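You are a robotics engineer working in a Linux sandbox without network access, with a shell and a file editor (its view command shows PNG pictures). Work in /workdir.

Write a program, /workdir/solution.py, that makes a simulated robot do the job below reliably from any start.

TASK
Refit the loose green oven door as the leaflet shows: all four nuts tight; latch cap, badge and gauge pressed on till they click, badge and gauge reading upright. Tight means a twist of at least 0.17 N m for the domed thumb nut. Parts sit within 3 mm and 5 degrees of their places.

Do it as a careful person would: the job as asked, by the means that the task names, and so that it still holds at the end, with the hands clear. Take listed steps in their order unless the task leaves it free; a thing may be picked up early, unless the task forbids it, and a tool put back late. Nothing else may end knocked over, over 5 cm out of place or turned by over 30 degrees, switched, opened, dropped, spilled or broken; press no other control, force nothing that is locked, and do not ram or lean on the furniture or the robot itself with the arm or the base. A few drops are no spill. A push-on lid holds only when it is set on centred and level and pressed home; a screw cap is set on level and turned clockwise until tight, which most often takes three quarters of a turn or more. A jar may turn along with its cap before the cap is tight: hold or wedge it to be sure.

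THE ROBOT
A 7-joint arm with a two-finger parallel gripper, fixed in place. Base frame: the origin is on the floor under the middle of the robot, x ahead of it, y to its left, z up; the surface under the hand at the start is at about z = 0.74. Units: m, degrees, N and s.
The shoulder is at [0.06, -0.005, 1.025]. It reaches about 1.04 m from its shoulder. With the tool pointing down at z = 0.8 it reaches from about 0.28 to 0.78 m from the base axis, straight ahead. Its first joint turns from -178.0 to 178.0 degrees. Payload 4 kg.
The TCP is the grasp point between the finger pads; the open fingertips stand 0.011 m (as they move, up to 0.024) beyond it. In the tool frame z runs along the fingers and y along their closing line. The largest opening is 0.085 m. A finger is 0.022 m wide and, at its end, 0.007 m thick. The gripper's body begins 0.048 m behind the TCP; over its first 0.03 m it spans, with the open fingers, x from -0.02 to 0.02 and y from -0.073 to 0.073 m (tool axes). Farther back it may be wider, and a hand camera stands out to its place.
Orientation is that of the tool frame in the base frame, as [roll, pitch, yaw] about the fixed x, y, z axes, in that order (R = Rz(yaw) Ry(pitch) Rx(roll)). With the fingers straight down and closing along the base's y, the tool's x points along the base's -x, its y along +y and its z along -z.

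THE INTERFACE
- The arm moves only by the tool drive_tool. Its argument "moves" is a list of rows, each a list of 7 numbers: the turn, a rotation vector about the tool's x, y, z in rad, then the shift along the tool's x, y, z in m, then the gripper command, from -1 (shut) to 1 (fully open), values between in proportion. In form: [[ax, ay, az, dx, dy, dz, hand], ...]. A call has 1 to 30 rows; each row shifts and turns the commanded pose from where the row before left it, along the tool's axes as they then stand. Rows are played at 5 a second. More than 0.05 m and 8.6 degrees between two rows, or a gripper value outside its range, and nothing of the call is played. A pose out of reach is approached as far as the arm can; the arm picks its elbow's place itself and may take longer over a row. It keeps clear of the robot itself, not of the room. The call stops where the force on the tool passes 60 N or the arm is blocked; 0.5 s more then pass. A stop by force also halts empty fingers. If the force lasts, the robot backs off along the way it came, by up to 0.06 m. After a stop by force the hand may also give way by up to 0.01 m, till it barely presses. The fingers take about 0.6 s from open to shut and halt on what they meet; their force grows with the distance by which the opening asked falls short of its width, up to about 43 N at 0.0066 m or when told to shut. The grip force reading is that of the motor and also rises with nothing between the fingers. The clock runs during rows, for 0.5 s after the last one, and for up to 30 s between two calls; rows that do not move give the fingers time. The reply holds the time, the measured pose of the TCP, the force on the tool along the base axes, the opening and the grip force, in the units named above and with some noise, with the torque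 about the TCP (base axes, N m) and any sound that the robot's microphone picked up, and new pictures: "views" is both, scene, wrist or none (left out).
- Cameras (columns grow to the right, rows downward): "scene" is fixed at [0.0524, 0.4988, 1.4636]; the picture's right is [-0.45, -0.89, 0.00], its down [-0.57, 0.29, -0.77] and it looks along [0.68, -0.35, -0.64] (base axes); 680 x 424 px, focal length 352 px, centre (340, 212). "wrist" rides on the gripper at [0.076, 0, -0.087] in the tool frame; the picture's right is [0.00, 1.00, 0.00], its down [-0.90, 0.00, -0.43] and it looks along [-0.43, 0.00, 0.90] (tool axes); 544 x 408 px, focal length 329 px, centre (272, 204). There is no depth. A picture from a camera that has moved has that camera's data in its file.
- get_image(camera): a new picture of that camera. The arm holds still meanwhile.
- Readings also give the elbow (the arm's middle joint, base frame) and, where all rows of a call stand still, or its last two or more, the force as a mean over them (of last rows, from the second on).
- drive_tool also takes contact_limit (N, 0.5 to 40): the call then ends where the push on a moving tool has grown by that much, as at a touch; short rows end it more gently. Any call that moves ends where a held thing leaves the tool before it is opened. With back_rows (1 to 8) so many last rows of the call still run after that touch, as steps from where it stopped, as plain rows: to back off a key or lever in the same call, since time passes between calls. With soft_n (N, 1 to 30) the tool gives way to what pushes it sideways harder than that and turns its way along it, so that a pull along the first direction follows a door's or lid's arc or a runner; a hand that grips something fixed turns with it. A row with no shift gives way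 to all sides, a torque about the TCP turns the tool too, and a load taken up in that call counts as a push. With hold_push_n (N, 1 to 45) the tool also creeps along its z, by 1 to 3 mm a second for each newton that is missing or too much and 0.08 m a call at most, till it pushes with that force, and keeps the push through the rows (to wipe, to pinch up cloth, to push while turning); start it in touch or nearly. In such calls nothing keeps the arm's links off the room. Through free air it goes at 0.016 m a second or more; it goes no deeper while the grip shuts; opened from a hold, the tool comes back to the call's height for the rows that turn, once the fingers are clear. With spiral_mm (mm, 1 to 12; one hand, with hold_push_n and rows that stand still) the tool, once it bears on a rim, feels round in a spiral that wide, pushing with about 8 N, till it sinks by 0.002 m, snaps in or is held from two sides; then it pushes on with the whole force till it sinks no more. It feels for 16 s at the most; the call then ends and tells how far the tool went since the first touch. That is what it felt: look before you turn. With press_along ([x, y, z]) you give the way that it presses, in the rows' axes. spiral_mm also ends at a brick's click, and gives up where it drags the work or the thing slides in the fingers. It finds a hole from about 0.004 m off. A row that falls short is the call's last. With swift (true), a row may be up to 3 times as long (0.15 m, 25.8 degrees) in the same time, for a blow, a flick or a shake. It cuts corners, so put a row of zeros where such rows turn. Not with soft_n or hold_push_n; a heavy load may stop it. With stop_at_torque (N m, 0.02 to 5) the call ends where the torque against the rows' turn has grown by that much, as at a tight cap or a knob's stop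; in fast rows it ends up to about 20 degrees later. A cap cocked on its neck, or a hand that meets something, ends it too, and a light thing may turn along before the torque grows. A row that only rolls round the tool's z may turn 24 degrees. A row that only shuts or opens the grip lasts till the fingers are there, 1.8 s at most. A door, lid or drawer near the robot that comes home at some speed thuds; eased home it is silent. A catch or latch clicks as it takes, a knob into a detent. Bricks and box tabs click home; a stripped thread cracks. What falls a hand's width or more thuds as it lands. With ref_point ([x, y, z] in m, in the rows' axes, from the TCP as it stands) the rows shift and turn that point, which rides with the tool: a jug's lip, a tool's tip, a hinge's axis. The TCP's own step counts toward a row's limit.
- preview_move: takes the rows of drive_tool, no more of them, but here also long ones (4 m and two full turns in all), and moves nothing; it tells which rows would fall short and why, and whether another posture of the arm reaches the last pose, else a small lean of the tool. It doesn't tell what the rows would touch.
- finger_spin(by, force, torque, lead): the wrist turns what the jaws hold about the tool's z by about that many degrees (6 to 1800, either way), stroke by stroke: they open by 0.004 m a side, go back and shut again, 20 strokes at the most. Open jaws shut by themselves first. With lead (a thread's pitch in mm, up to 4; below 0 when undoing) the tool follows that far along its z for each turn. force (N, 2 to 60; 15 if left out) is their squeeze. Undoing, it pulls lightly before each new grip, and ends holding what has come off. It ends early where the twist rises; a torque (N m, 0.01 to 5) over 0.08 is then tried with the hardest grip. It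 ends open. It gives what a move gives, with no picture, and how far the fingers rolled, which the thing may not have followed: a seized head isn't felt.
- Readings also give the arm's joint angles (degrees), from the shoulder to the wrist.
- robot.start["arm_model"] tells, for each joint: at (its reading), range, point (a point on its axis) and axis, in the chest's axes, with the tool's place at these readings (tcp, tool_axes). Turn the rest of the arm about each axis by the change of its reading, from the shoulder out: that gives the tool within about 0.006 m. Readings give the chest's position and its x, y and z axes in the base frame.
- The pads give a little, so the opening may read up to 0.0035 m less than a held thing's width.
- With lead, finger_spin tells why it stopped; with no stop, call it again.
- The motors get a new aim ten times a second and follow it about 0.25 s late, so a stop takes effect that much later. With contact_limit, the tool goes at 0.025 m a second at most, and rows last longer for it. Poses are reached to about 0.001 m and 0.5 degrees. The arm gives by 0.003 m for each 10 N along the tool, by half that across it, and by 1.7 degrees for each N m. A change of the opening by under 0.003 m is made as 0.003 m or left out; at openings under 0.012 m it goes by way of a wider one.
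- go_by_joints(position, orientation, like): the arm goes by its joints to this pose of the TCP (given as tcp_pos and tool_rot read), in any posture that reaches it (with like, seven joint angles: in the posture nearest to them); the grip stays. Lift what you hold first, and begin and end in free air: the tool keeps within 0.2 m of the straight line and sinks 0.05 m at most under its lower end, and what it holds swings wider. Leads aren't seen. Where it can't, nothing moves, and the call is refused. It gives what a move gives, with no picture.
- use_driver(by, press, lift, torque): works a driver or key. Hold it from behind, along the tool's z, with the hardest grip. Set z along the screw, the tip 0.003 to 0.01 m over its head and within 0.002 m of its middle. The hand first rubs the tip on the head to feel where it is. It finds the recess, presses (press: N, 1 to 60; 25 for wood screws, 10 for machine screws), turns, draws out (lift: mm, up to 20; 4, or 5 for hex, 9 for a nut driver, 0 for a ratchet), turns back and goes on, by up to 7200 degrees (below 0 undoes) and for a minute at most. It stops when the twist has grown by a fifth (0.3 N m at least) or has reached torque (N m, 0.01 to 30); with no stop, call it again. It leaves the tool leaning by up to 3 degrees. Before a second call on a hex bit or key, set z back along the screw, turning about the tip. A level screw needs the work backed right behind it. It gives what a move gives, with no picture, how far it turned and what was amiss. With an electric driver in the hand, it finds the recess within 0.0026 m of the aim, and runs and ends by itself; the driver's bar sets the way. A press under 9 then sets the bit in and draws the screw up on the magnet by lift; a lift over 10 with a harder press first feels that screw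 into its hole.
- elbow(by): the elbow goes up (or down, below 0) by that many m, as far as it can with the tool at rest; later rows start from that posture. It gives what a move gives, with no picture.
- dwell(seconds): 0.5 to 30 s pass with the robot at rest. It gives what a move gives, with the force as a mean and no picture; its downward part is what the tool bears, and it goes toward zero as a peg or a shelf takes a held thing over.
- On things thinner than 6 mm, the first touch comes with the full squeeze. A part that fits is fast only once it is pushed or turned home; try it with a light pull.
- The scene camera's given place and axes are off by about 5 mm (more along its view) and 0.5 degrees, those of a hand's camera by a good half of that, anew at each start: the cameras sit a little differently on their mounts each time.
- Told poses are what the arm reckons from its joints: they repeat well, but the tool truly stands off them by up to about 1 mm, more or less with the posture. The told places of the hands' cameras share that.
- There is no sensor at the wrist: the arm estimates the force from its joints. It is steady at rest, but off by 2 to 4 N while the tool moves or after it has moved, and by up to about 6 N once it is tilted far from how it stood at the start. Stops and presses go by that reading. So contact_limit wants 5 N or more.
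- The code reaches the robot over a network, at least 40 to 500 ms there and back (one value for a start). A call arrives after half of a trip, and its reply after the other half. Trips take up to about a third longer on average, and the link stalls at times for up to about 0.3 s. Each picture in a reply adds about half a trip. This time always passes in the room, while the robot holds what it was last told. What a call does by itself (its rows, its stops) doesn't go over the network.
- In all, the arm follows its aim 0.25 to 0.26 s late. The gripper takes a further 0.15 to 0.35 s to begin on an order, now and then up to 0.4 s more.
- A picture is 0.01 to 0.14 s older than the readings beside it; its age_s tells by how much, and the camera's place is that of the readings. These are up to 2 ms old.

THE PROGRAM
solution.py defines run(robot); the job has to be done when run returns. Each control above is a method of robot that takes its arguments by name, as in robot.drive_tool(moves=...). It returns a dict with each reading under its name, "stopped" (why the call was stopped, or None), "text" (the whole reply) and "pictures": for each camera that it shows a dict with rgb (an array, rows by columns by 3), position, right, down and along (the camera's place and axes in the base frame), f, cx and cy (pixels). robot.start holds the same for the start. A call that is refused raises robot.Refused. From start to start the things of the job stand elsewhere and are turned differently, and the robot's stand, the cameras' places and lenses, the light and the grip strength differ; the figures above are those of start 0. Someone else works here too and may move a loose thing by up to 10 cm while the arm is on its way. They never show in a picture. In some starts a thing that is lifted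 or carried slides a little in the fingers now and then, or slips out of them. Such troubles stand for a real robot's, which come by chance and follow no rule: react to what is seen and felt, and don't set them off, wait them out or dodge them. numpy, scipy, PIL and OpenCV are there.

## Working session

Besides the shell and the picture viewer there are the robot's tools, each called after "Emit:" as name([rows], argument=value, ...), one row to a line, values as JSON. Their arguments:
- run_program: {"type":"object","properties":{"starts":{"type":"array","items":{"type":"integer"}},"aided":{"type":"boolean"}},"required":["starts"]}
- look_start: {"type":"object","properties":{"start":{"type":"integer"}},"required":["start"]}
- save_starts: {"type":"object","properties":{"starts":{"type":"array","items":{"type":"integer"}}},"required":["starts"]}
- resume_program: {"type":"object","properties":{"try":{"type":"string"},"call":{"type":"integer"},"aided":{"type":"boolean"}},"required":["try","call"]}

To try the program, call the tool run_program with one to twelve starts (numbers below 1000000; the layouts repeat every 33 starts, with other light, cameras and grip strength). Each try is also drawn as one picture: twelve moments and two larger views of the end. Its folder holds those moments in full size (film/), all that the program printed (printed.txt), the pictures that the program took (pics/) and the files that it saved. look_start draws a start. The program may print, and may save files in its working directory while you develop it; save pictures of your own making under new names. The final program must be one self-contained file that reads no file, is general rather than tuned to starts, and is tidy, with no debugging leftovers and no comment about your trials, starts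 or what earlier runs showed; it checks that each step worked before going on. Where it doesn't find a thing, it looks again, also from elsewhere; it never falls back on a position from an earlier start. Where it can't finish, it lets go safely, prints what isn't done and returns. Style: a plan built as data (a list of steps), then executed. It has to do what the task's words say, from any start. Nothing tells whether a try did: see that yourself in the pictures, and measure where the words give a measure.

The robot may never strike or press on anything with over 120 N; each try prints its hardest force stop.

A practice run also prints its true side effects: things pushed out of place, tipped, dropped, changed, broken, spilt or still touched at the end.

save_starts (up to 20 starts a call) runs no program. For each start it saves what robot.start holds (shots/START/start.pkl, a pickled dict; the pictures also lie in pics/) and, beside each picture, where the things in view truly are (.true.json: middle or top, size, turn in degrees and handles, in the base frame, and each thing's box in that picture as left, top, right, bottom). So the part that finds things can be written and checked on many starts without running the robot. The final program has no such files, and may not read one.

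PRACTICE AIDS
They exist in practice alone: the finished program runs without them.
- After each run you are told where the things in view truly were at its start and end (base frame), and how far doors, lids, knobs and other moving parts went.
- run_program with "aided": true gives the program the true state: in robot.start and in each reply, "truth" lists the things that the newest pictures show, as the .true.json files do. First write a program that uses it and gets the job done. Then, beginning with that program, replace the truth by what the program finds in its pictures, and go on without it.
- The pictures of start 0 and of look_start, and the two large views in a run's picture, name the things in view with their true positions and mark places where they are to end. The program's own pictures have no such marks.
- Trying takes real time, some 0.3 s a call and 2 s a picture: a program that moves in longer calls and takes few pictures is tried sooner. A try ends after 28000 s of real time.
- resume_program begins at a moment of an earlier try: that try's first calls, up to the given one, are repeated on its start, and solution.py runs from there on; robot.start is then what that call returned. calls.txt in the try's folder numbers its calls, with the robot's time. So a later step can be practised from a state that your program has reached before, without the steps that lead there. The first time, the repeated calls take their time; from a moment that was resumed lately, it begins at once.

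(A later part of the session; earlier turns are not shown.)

```bash
cd /workdir/dev; cat src/d_views.py src/e_finding.py
```

```text
# ---------------------------------------------------------------- pictures

def finger_tip(opening):
    """How far the fingertips stand beyond the TCP."""
    return np.sqrt((57.1 * MM) ** 2 - (opening / 2 - 5 * MM) ** 2) - 32.8 * MM


def finger_pieces(opening):
    """Convex pieces, in the tool frame, that cover both fingers."""
    y, z = opening / 2 / MM, finger_tip(opening) / MM
    pad = [(12, y - 1, z + 2.5), (12, y + 9, z + 2.5), (12, y - 1, z - 38), (12, y + 9, z - 38)]
    back = [(9, y + 5, z - 3), (9, y + 14, z - 6), (15, y + 30, z - 36), (15, y + 2, z - 42)]
    links = [(20, y + 2, z - 38), (20, y + 32, z - 38), (20, y / 2 + 58, z - 62), (20, y / 2 + 58, -80), (20, 6, -66)]
    return [np.array([(sx * a, side * b, c) for a, b, c in piece for sx in (1, -1)]) * MM
            for piece in (pad, back, links) for side in (1, -1)]


class View:
    """A picture with its camera's pose."""

    def __init__(self, picture, mount=np.eye(4), tool=None, opening=None):
        self.rgb = cv2.GaussianBlur(picture['rgb'].astype(np.float32), (0, 0), 0.7)
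        self.f, self.centre = picture['f'], np.array([picture['cx'], picture['cy']]) - 0.5
        axes = np.transpose([picture['right'], picture['down'], picture['along']])
        self.told = screw(picture['position'], Rot.from_matrix(axes).as_rotvec())
        self.pose, self.tool = self.told @ mount, tool
        self.gx, self.gy = cv2.Scharr(self.rgb, -1, 1, 0) / 32, cv2.Scharr(self.rgb, -1, 0, 1) / 32
        self.free = np.pad(np.ones(np.subtract(self.rgb.shape[:2], 6), np.uint8), 3)
        for piece in finger_pieces(opening) if tool is not None else []:
            cv2.fillConvexPoly(self.free, cv2.convexHull(self.project(apply(tool, piece)).round().astype(np.int32)), 0)

    def project(self, points):
        q = apply(inv(self.pose), points)
        return (self.f * q[..., :2] / np.maximum(q[..., 2:], 5 * MM) + self.centre).astype(np.float32)

    def sample(self, image, pixels, how=cv2.INTER_LINEAR):
        if pixels.ndim == 3:
            return cv2.remap(image, pixels.astype(np.float32), None, how)
        return self.sample(image, pixels[None], how)[0]

    def sees(self, pixels):
        return self.sample(self.free, pixels, cv2.INTER_NEAREST) > 0

    def edges(self, shape, T, blockers=()):
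        """The shape's visible edges: points on it, their pixels and outward normals, weights, darkness."""
        found, camera = [], inv(self.pose) @ T
        for piece in shape:
            corners = piece.points[apply(camera, piece.points)[:, 2] > 20 * MM]
            if len(corners) < len(piece.points):
                continue
            pixels = self.project(apply(T, corners))
            i = piece.line(pixels)
            j = np.roll(i, -1)
            sides = pixels[j] - pixels[i]
            lengths = norm(sides, axis=1) + 1e-9
            ends = np.r_[0, np.cumsum(lengths)]
            s = np.arange(1.0, min(ends[-1], 8000), 2.0)
            k = np.searchsorted(ends, s, 'right') - 1
            depth, t = apply(camera, corners)[:, 2], (s - ends[k]) / lengths[k]
            t = (t * depth[i[k]] / (t * depth[i[k]] + (1 - t) * depth[j[k]]))[:, None]
            found.append(np.c_[corners[i[k]] * (1 - t) + corners[j[k]] * t, sides[k][:, ::-1] * (-1, 1) / lengths[k, None],
                               np.full((len(k), 2), (piece.weight, piece.dark))])
        found = np.vstack(found + [np.zeros((0, 7))])
        if len(found):
            found = found[self.sees(self.project(apply(T, found[:, :3])))]
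        for other, place in [(shape, T), *blockers]:
            found = found[~hidden(other, place, self.pose[:3, 3], apply(T, found[:, :3]))]
        return found[:, :3], self.project(apply(T, found[:, :3])), found[:, 3:5], found[:, 5], found[:, 6] > 0

    def peaks(self, pixels, normals, dark, reach):
        """Offsets along the normals at which the picture has an edge, and how clear each is."""
        offsets = np.arange(-reach - 0.5, reach + 0.6, 0.5)
        at = pixels[:, None] + offsets[None, :, None] * normals[:, None]
        gx, gy = (self.sample(g, at, cv2.INTER_CUBIC) for g in (self.gx, self.gy))
        nx, ny = normals[:, 0, None, None], normals[:, 1, None, None]
        across, along = gx * nx + gy * ny, ((gy * nx - gx * ny) ** 2).mean(2)[:, 1:-1]
        steep = np.sqrt((across ** 2).mean(2)) * ~(dark[:, None] & (across.sum(2) < 0))
        before, here, after = steep[:, :-2], steep[:, 1:-1], steep[:, 2:]
        top = (here > before) & (here >= after)
        offsets = offsets[1:-1] + 0.25 * top * (after - before) / np.where(top, 2 * here - before - after, 1)
        clear = top * here / (2 + here / 2 + steep.max(1, keepdims=True) / 2)
        return offsets, clear * (here ** 2 / (here ** 2 + along + 1e-6)) ** 2

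    def flow(self, points, normals):
        """How far edges at these points move along their normals as the points shift and turn (mm, mrad)."""
        q = apply(inv(self.pose), points)
        slope = self.f / q[:, 2:] * np.c_[normals, -(normals * q[:, :2]).sum(1) / q[:, 2]]
        return np.c_[slope, np.cross(q, slope)] * MM


def carried_over(T):
    """Turns a small shift and turn in a frame into the same motion in the frame's parent."""
    R, p = T[:3, :3], T[:3, 3]
    return np.block([[R, np.cross(p, R.T).T], [np.zeros((3, 3)), R]])


def settle(terms, stiffness, start, sigma):
    """Robust least squares over edges that each have several candidates; returns the step and the match."""
    x, match = np.zeros(len(stiffness)), 0.0
    for _ in range(12):
        H, b, best, total = np.diag(stiffness), -stiffness * start, 0.0, 40.0
        for columns, J, offsets, clear, weights in terms:
            liking = clear * np.exp(-(offsets - (J @ x[columns])[:, None]) ** 2 / (2 * sigma ** 2))
            H[np.ix_(columns, columns)] += (J.T * (weights * liking.sum(1))) @ J
            b[columns] += J.T @ (weights * (liking * offsets).sum(1))
            best, total = best + weights @ liking.max(1), total + weights.sum()
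        x, match = np.linalg.solve(H, b), best / total
    return x, match


FIXED = 1e7
LYING = np.array([0.02, 0.02, FIXED, FIXED, FIXED, 0.001])
ROUGH, FINE = [(7, 3.5), (5, 2.0), (3, 1.2), (3, 0.8)], [(4, 1.8), (3, 1.1), (3, 0.8)]


def fit(shape, T, views, passes=FINE, stiffness=LYING, blockers=()):
    """Moves the shape onto the edges in the views; returns its pose and how well it matches (0 to 1)."""
    moved, match = np.zeros(6), 0.0
    for reach, sigma in passes:
        terms = []
        for view in views:
            points, pixels, normals, weights, dark = view.edges(shape, T, blockers)
            if len(points):
                J = view.flow(apply(T, points), normals) @ carried_over(inv(view.pose) @ T)
                terms.append((np.arange(6), J, *view.peaks(pixels, normals, dark, reach), weights))
        step, match = settle(terms, stiffness, moved, sigma)
        T, moved = T @ screw(step[:3] * MM, step[3:] * MM), moved + step
    return T, match


def calibrate(views, door):
    """Fits the door and the hand camera's error on its mount together; returns both, and the match."""
    state = np.zeros(12 + 6 * len(views))
    stiffness = np.r_[LYING, [0.3] * 3, [0.1] * 3, np.tile([40.0] * 3 + [10.0] * 3, len(views))]
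    for reach, sigma in [(10, 5), (8, 3.5), (5, 2), (4, 1.3), (3, 0.9), (3, 0.7)]:
        terms = []
        for i, view in enumerate(views):
            points, pixels, normals, weights, dark = view.edges(DOOR, door)
            if len(points):
                flow = view.flow(apply(door, points), normals)
                J = np.c_[flow @ carried_over(inv(view.pose) @ door), -flow, -flow]
                terms.append((np.r_[:12, 12 + 6 * i:18 + 6 * i], J, *view.peaks(pixels, normals, dark, reach), weights))
        step, match = settle(terms, stiffness, state, sigma)
        state += step
        door = door @ screw(step[:3] * MM, step[3:6] * MM)
        for view, own in zip(views, state[12:].reshape(-1, 6) + state[6:12]):
            view.pose = view.told @ screw(own[:3] * MM, own[3:] * MM)
    return door, screw(state[6:9] * MM, state[9:12] * MM), match


# ---------------------------------------------------------------- finding things

def grid(frame, box, cell, height):
    u, v = np.meshgrid(np.arange(box[0], box[1], cell), np.arange(box[2], box[3], cell))
    return apply(frame, np.dstack([u, v, np.full(u.shape, height)]) * MM)


def within(frame, box, points):
    x, y, _ = np.moveaxis(apply(inv(frame), points), -1, 0) / MM
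    return (box[0] < x) & (x < box[1]) & (box[2] < y) & (y < box[3])


def blur(image, sigma):
    return cv2.GaussianBlur(image, (0, 0), sigma)


def greenness(views, points):
    """How much greener than the light things round them the points of a level plane look (0 to 1)."""
    green, seen = np.zeros((2, *points.shape[:2]), np.float32)
    for view in views:
        rgb = blur(view.rgb, 1.0) + 8
        tint, light, pixels = np.log(rgb[..., 1] / rgb[..., 0]), rgb.mean(2), view.project(points)
        tint -= np.median(tint[light >= np.percentile(light, 75)])
        green += view.sample(np.clip((tint - 0.03) / 0.12, 0, 1), pixels) * view.sees(pixels)
        seen += view.sees(pixels)
    return np.where(seen > 0, green / np.maximum(seen, 1), 0.3).astype(np.float32)


def spot_door(views, centre, reach, cell):
    """The door's rough pose near centre, by its colour, with its long edge facing the robot."""
    points = grid(pose((*centre[:2], TABLE)), (-reach, reach, -reach, reach), cell, DOOR_TOP - 6)
    green = greenness(views, points)
    x, y = np.meshgrid(*[np.arange(-(280 // cell), 280 // cell + 1) * cell] * 2)
    best = -1.0, None
    for yaw in np.arange(0, 180, 1.5):
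        c, s = np.cos(np.radians(yaw)), np.sin(np.radians(yaw))
        outside = np.maximum(abs(x * c + y * s) - 195, abs(y * c - x * s) - 135)
        body = np.clip(0.5 - outside / cell, 0, 1)
        border = (1 - body) * (outside < 24)
        match = cv2.filter2D(green, -1, body / body.sum() - 0.6 * border / border.sum())
        if match.max() > best[0]:
            best = match.max(), pose((*points.reshape(-1, 3)[match.argmax(), :2], TABLE), yaw)
    match, door = best
    return door @ pose(yaw=0 if door[:3, 1] @ (door[:3, 3] - SHOULDER) > 0 else 180), match


def spot_leaflet(views, door):
    """The pose of the leaflet that leans behind the door."""
    fits = [fit(LEAFLET, door @ pose((u * MM, 0.165, 0)), views, [(12, 6), (6, 3), (3, 1.2)], LYING / 4)
            for u in range(-100, 101, 20)]
    return max(fits, key=lambda found: found[1])[0]


def flattened(views, points, fine, coarse):
    """Each view's local contrast on a level plane, and its weight there."""
    contrast, weights = np.zeros((2, len(views), *points.shape[:2]), np.float32)
    for i, view in enumerate(views):
        pixels, ray = view.project(points), view.pose[:3, 3] - points
        seen = cv2.erode(view.sees(pixels).astype(np.float32), None)
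        light = np.log(view.sample(view.rgb, pixels).mean(2) + 10) * seen
        contrast[i] = blur(light, fine) / (blur(seen, fine) + 1e-6) - blur(light, coarse) / (blur(seen, coarse) + 1e-6)
        weights[i] = seen * (ray[..., 2] / norm(ray, axis=2)) ** 3
    return contrast, weights


def relief(views, points):
    """Local contrast on a level plane, averaged over the views."""
    contrast, weights = flattened(views, points, 0.4, 12)
    return (contrast.clip(-0.3, 0.3) * weights ** 2).sum(0) / ((weights ** 2).sum(0) + 0.02)


def parallax(views, points):
    """How much the views disagree about a level plane: they do where a thing stands on it."""
    contrast, weights = flattened(views, points, 1.3, 5)
    contrast, total = contrast.clip(-0.2, 0.2), weights.sum(0) + 1e-6
    mean = (contrast * weights).sum(0) / total
    spread = ((contrast - mean) ** 2 * weights).sum(0) / (total - (weights ** 2).sum(0) / total + 1e-3)
    return np.sqrt(blur(spread, 2) / (0.15 * blur(mean ** 2, 2) + 4e-4)).clip(0, 2.5) / 2.5


def likeness(kind, ground):
    """What relief and a cue show of a kind with its shadow on a ground that bright, and the window for them."""
    half = int(max(kind.length, kind.width) / 2) + 18
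    light, body = np.zeros((2, 8 * half + 4, 8 * half + 4), np.float32)
    for area, tone in kind.look:
        for image, value in ((light, tone - ground), (body, 1.0)):
            cv2.fillConvexPoly(image, ((area[:, :2] + half) * 4 + 1.5).round().astype(np.int32), value)
    gap = cv2.distanceTransform((body == 0).astype(np.uint8), cv2.DIST_L2, 5) / 4
    light -= 0.33 * np.exp(-gap / 6) * (gap > 0)
    light, gap = (cv2.resize(image, None, fx=0.25, fy=0.25, interpolation=cv2.INTER_AREA) for image in (light, gap))
    light = blur(light, 1.0) - cv2.GaussianBlur(light, (0, 0), 12, borderType=cv2.BORDER_CONSTANT)
    return light.clip(-0.3, 0.3), 0.7 * (1 - gap / 7).clip(0, 1), ((15 - gap) / 4).clip(0, 1)


def correlation(image, pattern, window):
    window = window / window.sum()
    pattern = pattern - (pattern * window).sum()
    shared, mean, square = (cv2.filter2D(part, -1, kernel, borderType=cv2.BORDER_REPLICATE)
                            for part, kernel in ((image, pattern * window), (image, window), (image ** 2, window)))
    own = (pattern ** 2 * window).sum()
    return shared / np.sqrt(own * (np.maximum(square - mean ** 2, 0) + 0.1 * own))


def candidates(kind, maps, allowed, frame, box):
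    """The poses within the box at which the maps (relief and a cue) look most like the kind, and how much."""
    cell, images = 3 if kind.length else 1, likeness(kind, 0.0)
    maps, half = [blur(image, 0.5 * cell)[::cell, ::cell] for image in maps], len(images[0]) // 2
    images, scores = [blur(image, 0.5 * cell) for image in images], []
    yaws = np.arange(0, 360, 5.0) if kind.length else [0.0]
    for yaw in yaws:
        back = pose((half, half, 0), -yaw) @ np.diag([cell, cell, 1, 1]) @ pose((-(half // cell), -(half // cell), 0))
        light, body, window = (cv2.warpAffine(image, back[:2, [0, 1, 3]], (2 * (half // cell) + 1,) * 2,
                                              flags=cv2.INTER_LINEAR | cv2.WARP_INVERSE_MAP) for image in images)
        scores.append((1 - kind.cue) * correlation(maps[0], light, window).clip(0.25, 1)
                      + kind.cue * correlation(maps[1], body, window))
    best, turn, found = np.where(allowed[::cell, ::cell], np.max(scores, 0), -1.0), np.argmax(scores, 0), []
    while len(found) < (5 if kind.length else 10) and best.max() > 0.2:
        row, column = np.unravel_index(best.argmax(), best.shape)
        where = np.array([box[0] + column * cell, box[2] + row * cell, 0]) * MM
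        found.append((frame @ pose(where, yaws[turn[row, column]]), float(best.max())))
        cv2.circle(best, (int(column), int(row)), int(max(14, kind.length / 4) / cell), -1.0, -1)
    return found


def ink(kind):
    """The print on the gauge or the badge, at four cells a mm."""
    image = np.zeros((161, 161) if kind is GAUGE else (65, 353), np.uint8)

    def cell(x, y):
        return round(4 * x) + image.shape[1] // 2, round(4 * y) + image.shape[0] // 2

    def write(text, edges, bottom, top):
        for letter, left, right in zip(text, edges, edges[1:]):
            glyph = cv2.putText(np.zeros((90, 90), np.uint8), letter, (12, 70), cv2.FONT_HERSHEY_TRIPLEX, 2, 255, 6)
            x, y, w, h = cv2.boundingRect(glyph)
            (x0, y0), (x1, y1) = cell(left + 0.3, bottom), cell(right - 0.3, top)
            image[y0:y1, x0:x1] = cv2.resize(glyph[y:y + h, x:x + w][::-1], (x1 - x0, y1 - y0),
                                             interpolation=cv2.INTER_AREA)

    if kind is BADGE:
        write('CAPSTOWELL', (-40.3, -32.3, -23.7, -16.5, -10.2, -2.5, 5.8, 17, 24.8, 32.6, 40.3), -4, 4)
    else:
        write('OVEN', (-8, -3.8, -0.1, 3.3, 7.3), -13.3, -9.5)
        for i, angle in enumerate(np.radians(np.arange(202.5, -23, -22.5))):
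            way = np.array([np.cos(angle), np.sin(angle)])
            cv2.line(image, cell(*way * (15 if i % 2 else 12.7)), cell(*way * 18), 200, 2, cv2.LINE_AA)
        cv2.line(image, cell(0, -2.2), cell(-17, -6.7), 255, 3, cv2.LINE_AA)
        cv2.circle(image, cell(0, -2.2), 9, 255, -1, cv2.LINE_AA)
        cv2.fillConvexPoly(image, np.array([cell(-3.2, 7.2), cell(3, 7.2), cell(0, 11.5)]), 220, cv2.LINE_AA)
    return image.astype(np.float32) / 255


def read_print(kind, T, view):
    """Turns the gauge's or the badge's pose so that its print is upright; also tells how well that shows."""
    pattern = ink(kind)
    pattern = blur(pattern, 8) - blur(pattern, 2)
    (rows, columns), level = np.array(pattern.shape) // 2, 17 if kind is GAUGE else 9.7
    y, x = np.mgrid[-rows:rows + 1, -columns:columns + 1]
    face = np.hypot(x, y) < 75 if kind is GAUGE else abs(y) < 26
    box = np.array([-columns - 6, columns + 6.5, -rows - 6, rows + 6.5]) / 4
    light = np.log(view.rgb[..., 1] + 10)

    def match(yaw):
        pixels = view.project(grid(T @ pose(yaw=yaw), box, 0.25, level))
        flat = view.sample(light, pixels)
        flat = (flat - blur(flat, 8)) * view.sees(pixels)
        shared, square = (cv2.matchTemplate(a, b.astype(np.float32), cv2.TM_CCORR)
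                          for a, b in ((flat, pattern * face), (flat ** 2, face)))
        return float((shared / np.sqrt((square.clip(0) + 1e-3) * (pattern[face] ** 2).sum())).max())

    yaw = max(range(0, 360, 4 if kind is GAUGE else 180), key=match)
    if kind is GAUGE:
        yaw = max(yaw + np.arange(-3, 3.1, 0.5), key=match)
    return T @ pose(yaw=yaw), match(yaw)


@dataclass(eq=False)
class Part:
    kind: Kind
    pose: np.ndarray
    score: float = 0.0

    @property
    def on_door(self):
        return self.pose[2, 3] > TABLE + 10 * MM

    def spine(self):
        half = max(self.kind.length - self.kind.width, 0) / 2 * MM
        return apply(self.pose, np.linspace((-half, 0, 0), (half, 0, 0), 15))

    def overlaps(self, other):
        gaps = norm((self.spine()[:, None] - other.spine())[..., :2], axis=2)
        return gaps.min() < (self.kind.width + other.kind.width) * 0.4 * MM


def find_parts(wanted, views, frame, box, door, free, known=(), doubted=()):
    """The likeliest free place in the box for each wanted kind, clear of the known parts; faint kinds come last."""
    reliefs = {level: relief(views, grid(frame, box, 1.0, level)) for level in {kind.level for kind in wanted}}
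    floor, chosen, wanted = grid(frame, box, 1.0, 0), [], list(wanted)
    standing, allowed = parallax(views, floor), free(floor).astype(np.uint8)
    for faint in (False, True):
        found = []
        for part in [*known, *chosen]:
            ends = (apply(inv(frame), part.spine()[[0, -1]])[:, :2] / MM - box[::2]).round().astype(int).tolist()
            cv2.line(allowed, *ends, 0, int(part.kind.width) + 16)
        for kind in [kind for kind in KINDS if kind in wanted and (kind in (NUT, LID)) == faint]:
            cue = greenness(views, grid(frame, box, 1.0, 8)) if kind is STRAP else standing
            for T, likely in candidates(kind, (reliefs[kind.level], cue), allowed, frame, box):
                near = [view for view in views if view.sees(view.project(T[None, :3, 3]))[0]]
                fitted, match = max((fit(kind.shape, T @ pose(yaw=yaw), near, ROUGH, blockers=[(DOOR[:1], door)])
                                     for yaw in ((0, 180) if kind.length else (0,))), key=lambda one: one[1])
                part = Part(kind, T if kind is NUT else fitted, likely + match)
                part.score -= 0.2 * sum(part.kind is other.kind and part.overlaps(other) for other in doubted)
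                if part.score > (0.5 if kind is NUT else 0.85 if kind is LID else 0.7):
                    found.append(part)
        for part in sorted(found, key=lambda part: -part.score):
            if part.kind in wanted and not any(part.overlaps(other) for other in [*known, *chosen]):
                chosen.append(part)
                wanted.remove(part.kind)
    return chosen
```

```bash
cd /workdir/dev; cat src/f_grips.py
```

```text
# ---------------------------------------------------------------- grips

@dataclass
class Hold:
    """A place to take a part by (mm)."""
    x: float                    # along the part
    width: float
    low: float                  # the fingertips over the part's underside
    cost: float = 0.0
    round: bool = False
    fits: bool = True           # good for fitting the part, not only for moving it


HOLDS = {
    STRAP: [Hold(-4, 22.4, 2), Hold(-16, 22.4, 2, 4), Hold(8, 22.4, 2, 4), Hold(24, 22.4, 2, 4, fits=False),
            Hold(-30, 22.4, 2, 15, fits=False)],
    LATCH: [Hold(38, 13.5, 1.5), Hold(28, 13.5, 1.5, 4), Hold(-20, 13.5, 1.5, 6, fits=False),
            Hold(4.2, 15.4, 18, 6, round=True, fits=False)],
    HANDLE: [Hold(x, 19.2, 2, abs(x) / 3, fits=abs(x) < 20) for x in (0, -15, 15, -35, 35)],
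    BADGE: [Hold(x, 28, 2, abs(x) / 2, fits=abs(x) < 20) for x in (0, -8, 8, -28, 28)],
    NUT: [Hold(0, 24.2, 2, round=True)],
    BUSH: [Hold(0, 21.4, 1.5, round=True)],
    CAP: [Hold(0, 22, 2.5, round=True)],
    PILLAR: [Hold(0, 19.4, 8, round=True)],
    GAUGE: [Hold(0, 44, 7, round=True)]}

# What stands about (mm): the leaflet in its own frame; the model kitchen's walls and units and the room's wall.
LEAFLET_FOOT = (-216, 216, -6, 260)
LEAFLET_SHEET = np.vstack([lattice((-213, 213), (v, v), (2 * v + 8,) * 2, 14) for v in range(-4, 135, 5)]) * MM
NEIGHBOURS = [(406, 560, 132, 151, 204), (436, 560, 88, 104, 140), (441, 560, 73, 160, 27), (474, 540, -180, -35, 76),
              (-480, 480, 372, 372, 430)]
SURROUNDINGS = np.vstack([lattice(box[:2], box[2:4], (5, box[4]), 19) for box in NEIGHBOURS]) * MM


def clearance(tool, width, opening, points, load=()):
    """The least distance from the points to the fingers, the hand, its camera, the wrist and a load's box (mm)."""
    y, tip = opening / 2 / MM, finger_tip(width) / MM
    boxes = np.array([(-11, 11, y + 7.5, tip - 38, tip), (-9, 9, y + 12, tip - 40, tip - 10),
                      (-13, 13, y + 20, tip - 50, tip - 25), (-20, 20, y + 28, -70, tip - 39),
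                      (-38, 38, max(y + 31, 62), -100, -62), (0, 95, 48, -120, -72), (-50, 50, 50, -360, -95), *load])
    x, y, z = apply(inv(tool), points[norm(points[:, :2] - tool[:2, 3], axis=1) < 0.27]).T[..., None] / MM
    beyond = np.array([np.maximum(boxes[:, 0] - x, x - boxes[:, 1]), abs(y) - boxes[:, 2],
                       np.maximum(boxes[:, 3] - z, z - boxes[:, 4])])
    return (norm(beyond.clip(0), axis=0) + beyond.max(0).clip(None, 0)).min(initial=100.0)


@dataclass
class Grip:
    tool: np.ndarray
    opening: float
    hold: Hold
    fits: bool                  # the part can go from this grip straight onto its seat
    swing: float = 0.0          # a first shut, then this turn and a second shut, bring a domed part to the middle

    def squared(self, part):
        """The part's pose once the fingers have shut on it."""
        level = pose(self.tool[:3, 3], tilt_and_yaw(self.tool)[1])
        spot = inv(level) @ part.pose @ pose((self.hold.x * MM, 0, 0))
        yaw = heading(spot) if self.hold.round else 180 * round(heading(spot) / 180)
        return level @ pose(spot[:3, 3] * (1, 0, 1), yaw) @ pose((-self.hold.x * MM, 0, 0))


def reachable(tool):
    return not stretch(tool) and not stretch(raised(tool, 0.04)) and abs(winding(tool)) < 150


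def strain(tool):
    """A cost that grows as the last joint nears its end."""
    return abs(winding(tool)) / 40 + (max(abs(winding(tool)) - 115, 0) / 6) ** 2


def grips(part, seat):
    """All the grips on a lying part that are in reach, each with its cost."""
    for hold in HOLDS[part.kind]:
        turns = [(yaw, 0) for yaw in range(0, 360, 15)] if hold.round else [
            (heading(part.pose) + end + skew, abs(skew)) for end in (0, 180) for skew in range(-40, 41, 10)]
        for (yaw, skew), lean, higher in itertools.product(turns, [0, *range(-35, -5, 5), *range(10, 46, 5)], (0, 3)):
            tilt = np.radians(lean)
            low = hold.low + higher + (11 - 9 * abs(np.sin(2 * tilt))) * abs(np.sin(tilt))
            tool = (downward(apply(part.pose, (hold.x * MM, 0, low * MM)), yaw, lean)
                    @ pose((9 * MM * np.sin(2 * tilt), 0, -finger_tip(hold.width * MM))))
            if not reachable(tool):
                continue
            fits = hold.fits and not (lean or skew or higher)
            cost = hold.cost + abs(lean) / 2 + skew + 3 * higher + strain(tool)
            if fits and part.kind.turns_matter:
                seated = seat @ inv(part.pose) @ tool
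                fits, cost = reachable(seated), cost + min(strain(seated), 30)
            span = (hold.width + 22 * np.sin(np.radians(skew))) / np.cos(np.radians(skew))
            if fits and part.kind.domed:
                fits, swing = False, 90 * np.sign(winding(tool) or 1)
                yield cost, Grip(tool, (span + 20) * MM, hold, True, swing)
            for margin, extra in ((18, 0), (11, 8), (6, 20)):
                yield cost + extra + 30 * (not fits), Grip(tool, min((span + margin) * MM, OPEN), hold, fits)


def plan_grip(part, seat, obstacles, failed):
    """The best grip on a lying part: upright and square if it can be, clear of obstacles, unlike those that failed."""
    obstacles = obstacles[(norm(obstacles[:, :2] - part.pose[:2, 3], axis=1) < 0.25)
                          & (obstacles[:, 2] > part.pose[2, 3] + 3 * MM)]
    tall, best = obstacles[obstacles[:, 2] > TABLE + 0.1], (np.inf, None)
    for cost, grip in sorted(grips(part, seat), key=lambda option: option[0]):
        if cost >= best[0]:
            break
        room = min(clearance(grip.tool @ pose(yaw=yaw), grip.hold.width * MM, grip.opening, obstacles)
                   for yaw in {0, grip.swing / 3, grip.swing * 2 / 3, grip.swing})
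        overhead = min(clearance(within_reach(raised(grip.tool, up)), OPEN, OPEN, tall) for up in (0, 0.04, 0.1))
        cost += max(14 - room, 0) + 15 * max(2.5 - room, 0) + 3 * max(15 - overhead, 0)
        cost += 40 * sum(norm(miss[:3, 3]) < 10 * MM and norm(turn_of(miss)) < 0.3
                         for miss in (inv(grip.tool) @ tool for tool in failed))
        if room > -6 and overhead > 2 and cost < best[0]:
            best = cost, grip
    return best[1]
```

```bash
cd /workdir/dev; cat src/g_job.py
```

```text
# ---------------------------------------------------------------- the plan

@dataclass(eq=False)
class Step:
    what: str
    kind: Kind
    seat: tuple                 # of the part's underside, in mm along, up and over the door
    rise: float                 # mm over its seat at which the part meets its pins
    rest: float                 # mm over its seat under which it is on them
    finish: str = 'set'         # 'set', 'screw' or 'press'


PLAN = [
    Step('upper hinge strap', STRAP, (154.3, 75, 34), 20, 4.5),
    Step('lower hinge strap', STRAP, (154.3, -75, 34), 20, 4.5),
    Step('nut on the upper strap', NUT, (135, 75, 45), 9, 7.5, 'screw'),
    Step('nut on the lower strap', NUT, (135, -75, 45), 9, 7.5, 'screw'),
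    Step('latch bush', BUSH, (-95, -60, 34), 24, 5),
    Step('latch bar', LATCH, (-147.2, -60, 42), 16, 5),
    Step('latch cap', CAP, (-95, -60, 50), 8, 4, 'press'),
    Step('outer pillar', PILLAR, (-172, 25, 34), 46, 5),
    Step('inner pillar', PILLAR, (-72, 25, 34), 46, 5),
    Step('handle bar', HANDLE, (-120.8, 25, 60), 20, 5),
    Step('outer nut on the handle', NUT, (-172, 25, 71), 9, 7.5, 'screw'),
    Step('inner nut on the handle', NUT, (-72, 25, 71), 9, 7.5, 'screw'),
    Step('heat gauge', GAUGE, (25, 70, 34), 5, 3, 'press'),
    Step('name badge', BADGE, (25, -85, 34), 5.5, 3.5, 'press')]

# Where the hand's camera looks (mm along and up the door), how it is turned and leant, and from how far.
TOUR = [(0, -90, 0, 18, 400), (-300, 170, 45, 18, 340), (-320, 30, 80, 18, 350), (-270, -110, 110, 18, 340),
        (-100, -40, 110, 15, 240), (-60, -110, 40, 15, 250), (70, 20, -30, 15, 240), (100, -100, -110, 15, 240),
        (270, -110, -110, 18, 340), (320, 30, -80, 18, 350), (300, 170, -45, 18, 340)]
WORKPLACE = (-480, 480, -235, 350)
TIGHT = 0.25                    # N m
THREAD = 1200                   # degrees that a nut takes at the least before it can be tight
ATTEMPTS = 5
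GIVE = 0.3 * MM                 # of the arm along the tool, for each newton
CLOSE = [(14, 7), (8, 4), (5, 2.2), (4, 1.4), (3, 1.0)]
SHOWS = 0.27                    # the match from which a part counts as seen


# ---------------------------------------------------------------- the job

class Job:
    def __init__(self, robot):
        self.robot, self.arm = robot, Arm(robot)
        self.mount, self.twists = np.eye(4), itertools.cycle((1.0, 0.88, 0.76))
        self.door = self.bench = self.leaflet = None        # the bench is where the door lay at first
        self.loose, self.doubted, self.fitted, self.bad_grips = [], [], [], []
        self.held = self.grip = self.in_hand = self.lost_at = None
        self.screwed = {step: 0.0 for step in PLAN}

    # ---- what is where

    def seat_of(self, step, door=None):
        return (self.door if door is None else door) @ pose(np.array(step.seat) * MM)

    def parts(self):
        return self.loose + [Part(step.kind, self.seat_of(step)) for step in self.fitted]

    def low_obstacles(self, but):
        return np.vstack([skin(DOOR, self.door),
                          *[skin(part.kind.shape, part.pose) for part in self.parts() if part is not but]])

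    def tall_obstacles(self):
        if self.leaflet is None:
            return np.zeros((0, 3))
        return np.vstack([apply(self.leaflet, LEAFLET_SHEET), apply(self.bench, SURROUNDINGS)])

    def obstacles(self, but):
        return np.vstack([self.low_obstacles(but), self.tall_obstacles()])

    def blockers(self, T, reach=0.12):
        """The shapes and poses of the other parts near that pose."""
        return [(part.kind.shape, part.pose) for part in self.parts()
                if part is not self.held and MM < norm(part.pose[:3, 3] - T[:3, 3]) < reach]

    def over_door(self, points):
        return within(self.door, np.repeat(DOOR_HALF, 2) * (-1, 1, -1, 1), points)

    def over_table(self, points):
        return ~np.any([self.over_door(points), within(self.leaflet, LEAFLET_FOOT, points),
                        *[within(self.bench, np.add(box[:4], (-8, 8, -8, 8)), points) for box in NEIGHBOURS]], axis=0)

    # ---- getting about

    def way_to(self, goal, level=TABLE + 0.135):
        """Poses that lead to goal, with the TCP no lower than level between its ends, clear of what stands tall."""
        arm, tall, load, best = self.arm, self.tall_obstacles(), [], (-np.inf, None)
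        if self.held:
            points = skin(self.held.kind.shape, self.in_hand) / MM
            load = [(points[:, 0].min(), points[:, 0].max(), abs(points[:, 1]).max(), -10, points[:, 2].max() + 12)]

        def room(poses):
            return min(clearance(T, arm.opening, max(arm.opening, arm.width), tall, load) for T in poses)

        enough = min(room([arm.aim, goal]) - 2, 25)
        for up, front in itertools.product((0, 0.05, 0.1), (0.4, 0.1, 0.02)):
            ends = [raised(T, max(level + up - T[2, 3], 0)) for T in (arm.aim, goal)]
            drawn = [pose(-self.bench[:3, 1] * max(apply(inv(self.bench), T[:3, 3])[1] - front, 0)) @ T for T in ends]
            way = [within_reach(T) for T in (ends[0], *drawn, ends[1])] + [goal]
            best = max(best, (room(arm.route(way, 0.025)), way), key=lambda option: option[0])
            if best[0] >= enough:
                break
        return best[1]

    def carry_to(self, goal):
        """As way_to, but only as high as the held part needs to clear what lies under its way."""
        points, level = self.low_obstacles(self.held), TABLE
        hang = max(T[2, 3] - apply(T @ self.in_hand, piece.points)[:, 2].min()
                   for T in (self.arm.aim, goal) for piece in self.held.kind.shape)
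        for _ in range(3):
            way = self.way_to(goal, level + 14 * MM + hang)
            track = np.vstack([np.linspace(a[:2, 3], b[:2, 3], 25) for a, b in zip([self.arm.aim] + way, way)])
            under = cKDTree(track).query(points[:, :2])[0] < (0.7 * self.held.kind.length + 45) * MM
            level = points[under, 2].max(initial=level)
        return way

    def view(self):
        return View(self.arm.reply['pictures']['wrist'], self.mount, self.arm.at, self.arm.width)

    def look(self, *goals):
        self.arm.go(*goals, rest=1, views='wrist')
        return self.view()

    # ---- finding the door and the parts

    def find_door(self):
        """A first guess from the fixed camera; the arm moves aside if it is in the way."""
        picture = self.robot.start['pictures']['scene']
        for aside in (50, -50, 0):
            self.bench, match = spot_door([View(picture)], (0.35, 0.05), 850, 8)
            if match > 0.55:
                self.arm.unwind(bearing(downward(self.bench[:3, 3], 0)))
                return
            self.arm.unwind(aside)
            picture = self.robot.get_image(camera='scene')['pictures']['scene']
        raise Trouble('the door is not to be seen')

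    def tour(self):
        """Looks the workplace over and fixes the door; the first time also the camera's mount and the leaflet."""
        arm = self.arm
        for _ in range(3):
            arm.opening, views, twist = arm.opening if self.held else OPEN, [], next(self.twists)
            for u, v, yaw, lean, distance in TOUR:
                target = apply(self.bench, (u * MM, v * MM, 0.02))
                goal = vantage(target, heading(self.bench) + 90 + yaw * twist, lean, distance * MM)
                views.append(self.look(*([goal] if views else self.way_to(goal, TABLE + 0.2))))
            door, mount, match = calibrate(views, spot_door(views, self.bench[:3, 3], 400, 4)[0])
            if match > 0.25:
                if self.door is None:
                    self.bench, self.mount, self.leaflet = door, mount, spot_leaflet(views, door)
                self.door = door
                return views
        raise Trouble('the door does not show clearly')

    def survey(self):
        """Finds the parts that are still to be fitted."""
        views, wanted = self.tour(), [step.kind for step in PLAN if step not in self.fitted]
        self.loose = [part for part in self.loose if part.on_door]
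        for part in self.loose:
            wanted.remove(part.kind)
        self.loose += find_parts([*wanted, LID, LID], views, self.bench, WORKPLACE, self.door, self.over_table,
                                 self.loose, self.doubted)

    def search_near(self, kind, place):
        """Looks from three sides for a part that has left that place."""
        u, v, _ = apply(inv(self.bench), place) / MM
        target = apply(self.bench, np.array([np.clip(u, -400, 340), np.clip(v, -170, 190), 10]) * MM)
        facing = bearing(downward(target, 0))
        self.arm.opening = OPEN
        views = [self.look(*self.way_to(vantage(target, facing + yaw, 14, 0.33), TABLE + 0.2)) for yaw in (-60, 0, 60)]
        box = tuple(np.clip(np.round([u - 190, u + 190, v - 190, v + 190]),
                            np.repeat(WORKPLACE[::2], 2), np.repeat(WORKPLACE[1::2], 2)))
        found = find_parts([kind], views, self.bench, box, self.door, self.over_table, self.loose, self.doubted)
        self.loose += [part for part in found if part.score > (0.7 if kind is NUT else 0.9)]

    def recognise(self, part, view):
        """Corrects a lying part's pose by a close view; tells whether it shows there."""
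        kind, blockers = part.kind, [(DOOR[:1], self.door), *self.blockers(part.pose)]
        starts = [part.pose @ pose(yaw=yaw) for yaw in ((0, 180) if kind is HANDLE else (0,))]
        if kind is NUT:
            starts += [part.pose @ pose(shift) for shift in circle(5 * MM, 0, n=5)]
        T, match = max((fit(kind.shape, T, [view], CLOSE, blockers=blockers) for T in starts), key=lambda one: one[1])
        if kind in (GAUGE, BADGE):
            T, _ = read_print(kind, T, view)
        doubts = sum(other.kind is kind and part.overlaps(other) for other in self.doubted)
        part.pose = T
        return match > SHOWS * (0.65 if kind is NUT else 1) * 0.8 ** min(doubts, 2)

    # ---- taking a part and putting it down

    def take(self, step):
        """Finds a part for the step and shuts the fingers on it."""
        for _ in range(8):
            if self.lost_at is not None:
                place, self.lost_at = self.lost_at, None
                self.search_near(step.kind, place)
            self.arm.lift_elbow()
            parts = [part for part in self.loose if part.kind is step.kind]
            if not parts:
                self.survey()
                continue
            part = max(parts, key=lambda part: (part.on_door, part.score))
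            grip = self.line_up(part, step)
            if grip and self.grasp(part, grip):
                return
            self.doubted.append(part)
            self.lose(part, part.pose[:3, 3])
        raise Trouble(f'the {step.kind.name} is not to be found')

    def lose(self, part, place):
        self.loose.remove(part)
        self.lost_at = place

    def line_up(self, part, step):
        """Chooses a grip and brings the hand over it, with two close looks; None where the part is not there."""
        def plan():
            return plan_grip(part, self.seat_of(step), self.obstacles(part), self.bad_grips)

        grip, self.arm.opening = plan(), OPEN
        if grip and part.kind.domed and part.on_door:
            self.arm.go(*self.way_to(raised(grip.tool, 0.04)))
            return grip
        if not grip or not self.recognise(part, self.look(*self.way_to(within_reach(raised(grip.tool, 0.1))))):
            return None
        grip, before = plan(), part.pose
        if not grip or not self.recognise(part, self.look(*self.way_to(raised(grip.tool, 0.04), grip.tool[2, 3] + 0.1))):
            return None
        turn = wrap(2 * heading(part.pose @ inv(before))) / 2 * (not grip.hold.round)
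        grip.tool = pose(part.pose[:3, 3], turn) @ pose(-before[:3, 3]) @ grip.tool
        return grip if norm(part.pose[:3, 3] - before[:3, 3]) < 8 * MM else None

    def grasp(self, part, grip):
        """Goes down round the part and shuts the fingers; tells whether they have it."""
        arm = self.arm
        self.bad_grips.append(grip.tool)
        arm.opening = grip.opening
        arm.go(raised(grip.tool, 0.04), rest=3)
        arm.play(arm.route([grip.tool], 6 * MM) + [grip.tool], contact_limit=10)
        if arm.at[2, 3] - grip.tool[2, 3] > 2.5 * MM:
            arm.go(raised(arm.aim, 0.04))
            return False
        self.shut_on(part, grip)
        if grip.swing and self.holding():
            arm.set_fingers(grip.opening)
            arm.go(grip.tool @ pose(yaw=grip.swing), rest=1)
            self.shut_on(part, grip)
        if not self.holding():
            self.let_go()
            return False
        self.bad_grips.pop()
        return True

    def shut_on(self, part, grip):
        grip.tool = self.arm.at
        part.pose = grip.squared(part)
        self.arm.set_fingers(0)
        self.held, self.grip, self.in_hand = part, grip, inv(self.arm.at) @ part.pose

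    def holding(self):
        return self.held is not None and abs(self.arm.width / MM - self.grip.hold.width) < 2.2

    def ease_off(self):
        arm, push = self.arm, self.arm.reply['force'][2] - 3
        if push > 2:
            arm.note(arm.play([raised(arm.aim, push * GIVE)] * 6))

    def let_go(self):
        """Takes the push off, opens the fingers a little and draws them up."""
        arm = self.arm
        self.ease_off()
        arm.set_fingers(min(arm.width + 13 * MM, OPEN))
        self.held = None
        arm.go(within_reach(raised(arm.aim, 0.04)), step=0.02, rest=1)

    def put_down(self):
        """Lays the held part on a free spot of the door, where the hand can take it from straight above."""
        part, points = self.held, self.obstacles(self.held)
        points = points[points[:, 2] > TABLE + (DOOR_TOP + 3) * MM]

        def cost(spot):
            tool = spot @ inv(self.in_hand)
            beside = cKDTree(Part(part.kind, spot).spine()[:, :2]).query(points[points[:, 2] < TABLE + 0.1, :2])[0].min()
            room = min(clearance(tool, self.arm.width, self.arm.width + 13 * MM, points),
                       beside / MM - part.kind.width / 2 - 12)
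            return strain(tool) + 1000 * (not reachable(tool)) + max(22 - room, 0) + 15 * max(4 - room, 0)

        spot = min((self.door @ pose((u * MM, v * MM, DOOR_TOP * MM), yaw)
                    for u in (30, 60, 0) for v in (-18, -35) for yaw in range(0, 360, 20)), key=cost)
        tool = spot @ inv(self.in_hand)
        self.arm.go(*self.carry_to(raised(tool, 12 * MM)))
        self.arm.note(self.arm.play(self.arm.route([raised(tool, -1.5 * MM)], 3 * MM), contact_limit=6))
        part.pose = pose((*(self.arm.at @ self.in_hand)[:2, 3], spot[2, 3]), heading(self.arm.at @ self.in_hand))
        self.let_go()

    # ---- fitting a part

    def check_grip(self, view):
        """Measures where the part is in the fingers."""
        kind, T = self.held.kind, view.tool @ self.in_hand
        square = pose(yaw=0 if kind.length else tilt_and_yaw(view.tool)[1] - heading(T))
        fits = [fit(kind.shape, T @ square @ pose((slide * MM, 0, 0)), [view], CLOSE[1:],
                    np.array([2, 200, 2000, FIXED, FIXED, 1])) for slide in (0, -5, 5, -10, 10)]
        found, match = max(fits, key=lambda one: one[1] - 5 * norm(one[0][:3, 3] - T[:3, 3]))
        if match > SHOWS:
            T = found @ inv(square)
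        if kind is GAUGE:
            T, _ = read_print(kind, T, view)
        self.in_hand = inv(view.tool) @ T

    def sight_door(self, view):
        """The door's pose as the arm reckons it in this posture; None if it is not where it was."""
        blockers = self.blockers(view.tool, 0.3) + [(self.held.kind.shape, view.tool @ self.in_hand)]
        door, match = fit(DOOR, self.door, [view], CLOSE[2:], np.array([25, 25, FIXED, FIXED, FIXED, 8]), blockers)
        return door if match > 0.17 else None

    def seated_tool(self, step, door):
        """The upright tool pose that has the held part on its seat."""
        seat = self.seat_of(step, door)
        yaw = tilt_and_yaw(seat @ inv(self.in_hand))[1] if step.kind.turns_matter else bearing(downward(seat[:3, 3], 0))
        tool = downward((0, 0, 0), yaw)
        return pose(seat[:3, 3] - (tool @ self.in_hand)[:3, 3]) @ tool

    def set_on(self, step):
        """Brings the held part over its pins and down onto them."""
        arm, hover, door, toured = self.arm, (step.rise + 9) * MM, self.door, False

        def gap():
            return (arm.at[2, 3] - tool[2, 3]) / MM

        for _ in range(3):
            view = self.look(*self.carry_to(raised(self.seated_tool(step, door), hover)))
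            if not self.holding():
                raise Trouble('the part has slipped')
            if not step.kind.domed:
                self.check_grip(view)
            door = self.sight_door(view)
            if door is None and not toured:
                self.tour()
                door, toured = self.door, True
                continue
            door = self.door if door is None else door
            tool = self.seated_tool(step, door)
            arm.go(raised(tool, hover - 4 * MM), rest=1)
            arm.sounds.clear()
            arm.note(arm.play(arm.route([raised(tool, -2 * MM)], 3 * MM), contact_limit=6))
            if gap() > 1.5:
                arm.bear(10, 4)
            if gap() > step.rest:
                arm.bear(10, 3, spiral_mm=4)
            aside = norm(arm.at[:2, 3] - tool[:2, 3]) / MM
            if self.holding() and gap() < step.rest and aside < 6:
                self.loose.remove(self.held)
                self.fitted.append(step)
                if step.kind is NUT and aside > 2:
                    self.let_go()
                return
            self.ease_off()
            arm.go(raised(arm.aim, hover - gap() * MM))
            if step.kind.domed:
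                break
        raise Trouble('it does not go onto its pins')

    def screw_down(self, step):
        """Turns the nut until, at the end of its thread, the twist tells that it is tight."""
        arm, middle = self.arm, apply(self.seat_of(step), (0, 0, 7 * MM + finger_tip(NUT.width * MM)))
        if not self.held:
            tool = downward(middle, bearing(downward(middle, 0)))
            arm.opening = (NUT.width + 14) * MM
            arm.go(*self.way_to(raised(tool, 0.03), tool[2, 3] + 0.04), rest=3)
            arm.note(arm.play(arm.route([tool], 5 * MM), contact_limit=8))
        self.held = None
        for _ in range(4):
            reply = arm.note(self.robot.finger_spin(by=1800, force=15, torque=TIGHT, lead=1.0))
            arm.opening, stopped = arm.width, reply['stopped'] or ''
            self.screwed[step] += abs(reply.get('fingers rolled', 0))
            if 'twist' in stopped and self.screwed[step] > THREAD:
                return
            if arm.width < (NUT.width - 5) * MM:
                break
        if 'twist' not in stopped:
            self.unfit(step)
        raise Trouble('the nut does not run down and get tight')

    def press_home(self, step):
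        """Pushes harder and harder till the part clicks: in the grip first, then with the shut fingertips."""
        arm = self.arm
        for push in (14, 22, 30):
            if self.held and 'snap' not in arm.sounds:
                arm.bear(push, 5)
        if 'snap' in arm.sounds:
            return
        if self.held:
            self.let_go()
        top = apply(self.seat_of(step), (0, 0, step.kind.height * MM + finger_tip(0)))
        tool = downward(top, tilt_and_yaw(arm.aim)[1])
        arm.go(*self.way_to(raised(tool, 0.015), tool[2, 3] + 0.03))
        arm.set_fingers(0)
        arm.note(arm.play(arm.route([raised(tool, -2 * MM)], 3 * MM), contact_limit=6))
        for push in (30, 38, 45):
            if 'snap' not in arm.sounds:
                arm.bear(push, 6)
        for _ in range(4):
            if 'snap' not in arm.sounds and arm.reply['force'][2] < 53:
                arm.note(arm.play([raised(arm.aim, -3 * GIVE)] * 3))
        if 'snap' not in arm.sounds:
            raise Trouble('it does not click')

    def inspect(self, step):
        """Makes sure that the part shows on its seat, with its print upright."""
        seat, self.arm.opening = self.seat_of(step), OPEN
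        for _ in range(2):
            view = self.look(within_reach(raised(self.arm.aim, 0.04)))
            T, match = fit(step.kind.shape, seat, [view], CLOSE[1:], blockers=self.blockers(seat))
            if step.kind in (GAUGE, BADGE):
                T, _ = read_print(step.kind, T, view)
            off = inv(seat) @ T
            if match > 0.8 * SHOWS and norm(off[:3, 3]) < 3 * MM and abs(heading(off)) < 5:
                return
        if step.finish == 'set':
            self.unfit(step, T)
        raise Trouble('it does not show on its seat')

    def unfit(self, step, T=None):
        """Counts the step's part as loose again."""
        self.fitted.remove(step)
        self.screwed[step] = 0.0
        self.loose.append(Part(step.kind, self.seat_of(step) if T is None else T))

    def carry_out(self, step):
        for _ in range(ATTEMPTS):
            try:
                self.free_hand()
                if step not in self.fitted:
                    self.take(step)
                    for _ in range(2):
                        if not self.grip.fits:
                            self.put_down()
                            self.take(step)
                    self.set_on(step)
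                if step.finish == 'screw':
                    self.screw_down(step)
                elif step.finish == 'press':
                    self.press_home(step)
                self.let_go()
                if not step.kind.domed:
                    self.inspect(step)
                return
            except Trouble as trouble:
                print(f'{step.what}: {trouble}')
        raise Trouble(f'gave up on the {step.what}')

    def free_hand(self):
        """After a mishap: lays down what is still held, and draws the hand up."""
        if self.held in self.loose:
            if self.holding():
                return self.put_down()
            self.lose(self.held, (self.arm.at @ self.in_hand)[:3, 3])
        if self.held or self.arm.at[2, 3] < TABLE + 0.12:
            self.let_go()

    def withdraw(self):
        self.free_hand()
        self.arm.opening = OPEN
        self.arm.go(within_reach(raised(self.arm.aim, max(TABLE + 0.24 - self.arm.aim[2, 3], 0))))


def run(robot):
    job, todo = Job(robot), list(PLAN)
    try:
        job.find_door()
        job.survey()
        while todo:
            job.carry_out(todo[0])
            todo.pop(0)
    except (Trouble, robot.Refused) as trouble:
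        print('Stopped:', trouble)
    try:
        job.withdraw()
    except (Trouble, robot.Refused) as trouble:
        print('The hand could not be drawn clear:', trouble)
    print('Not done: ' + ', '.join(step.what for step in todo) if todo else 'The door is refitted.')
```

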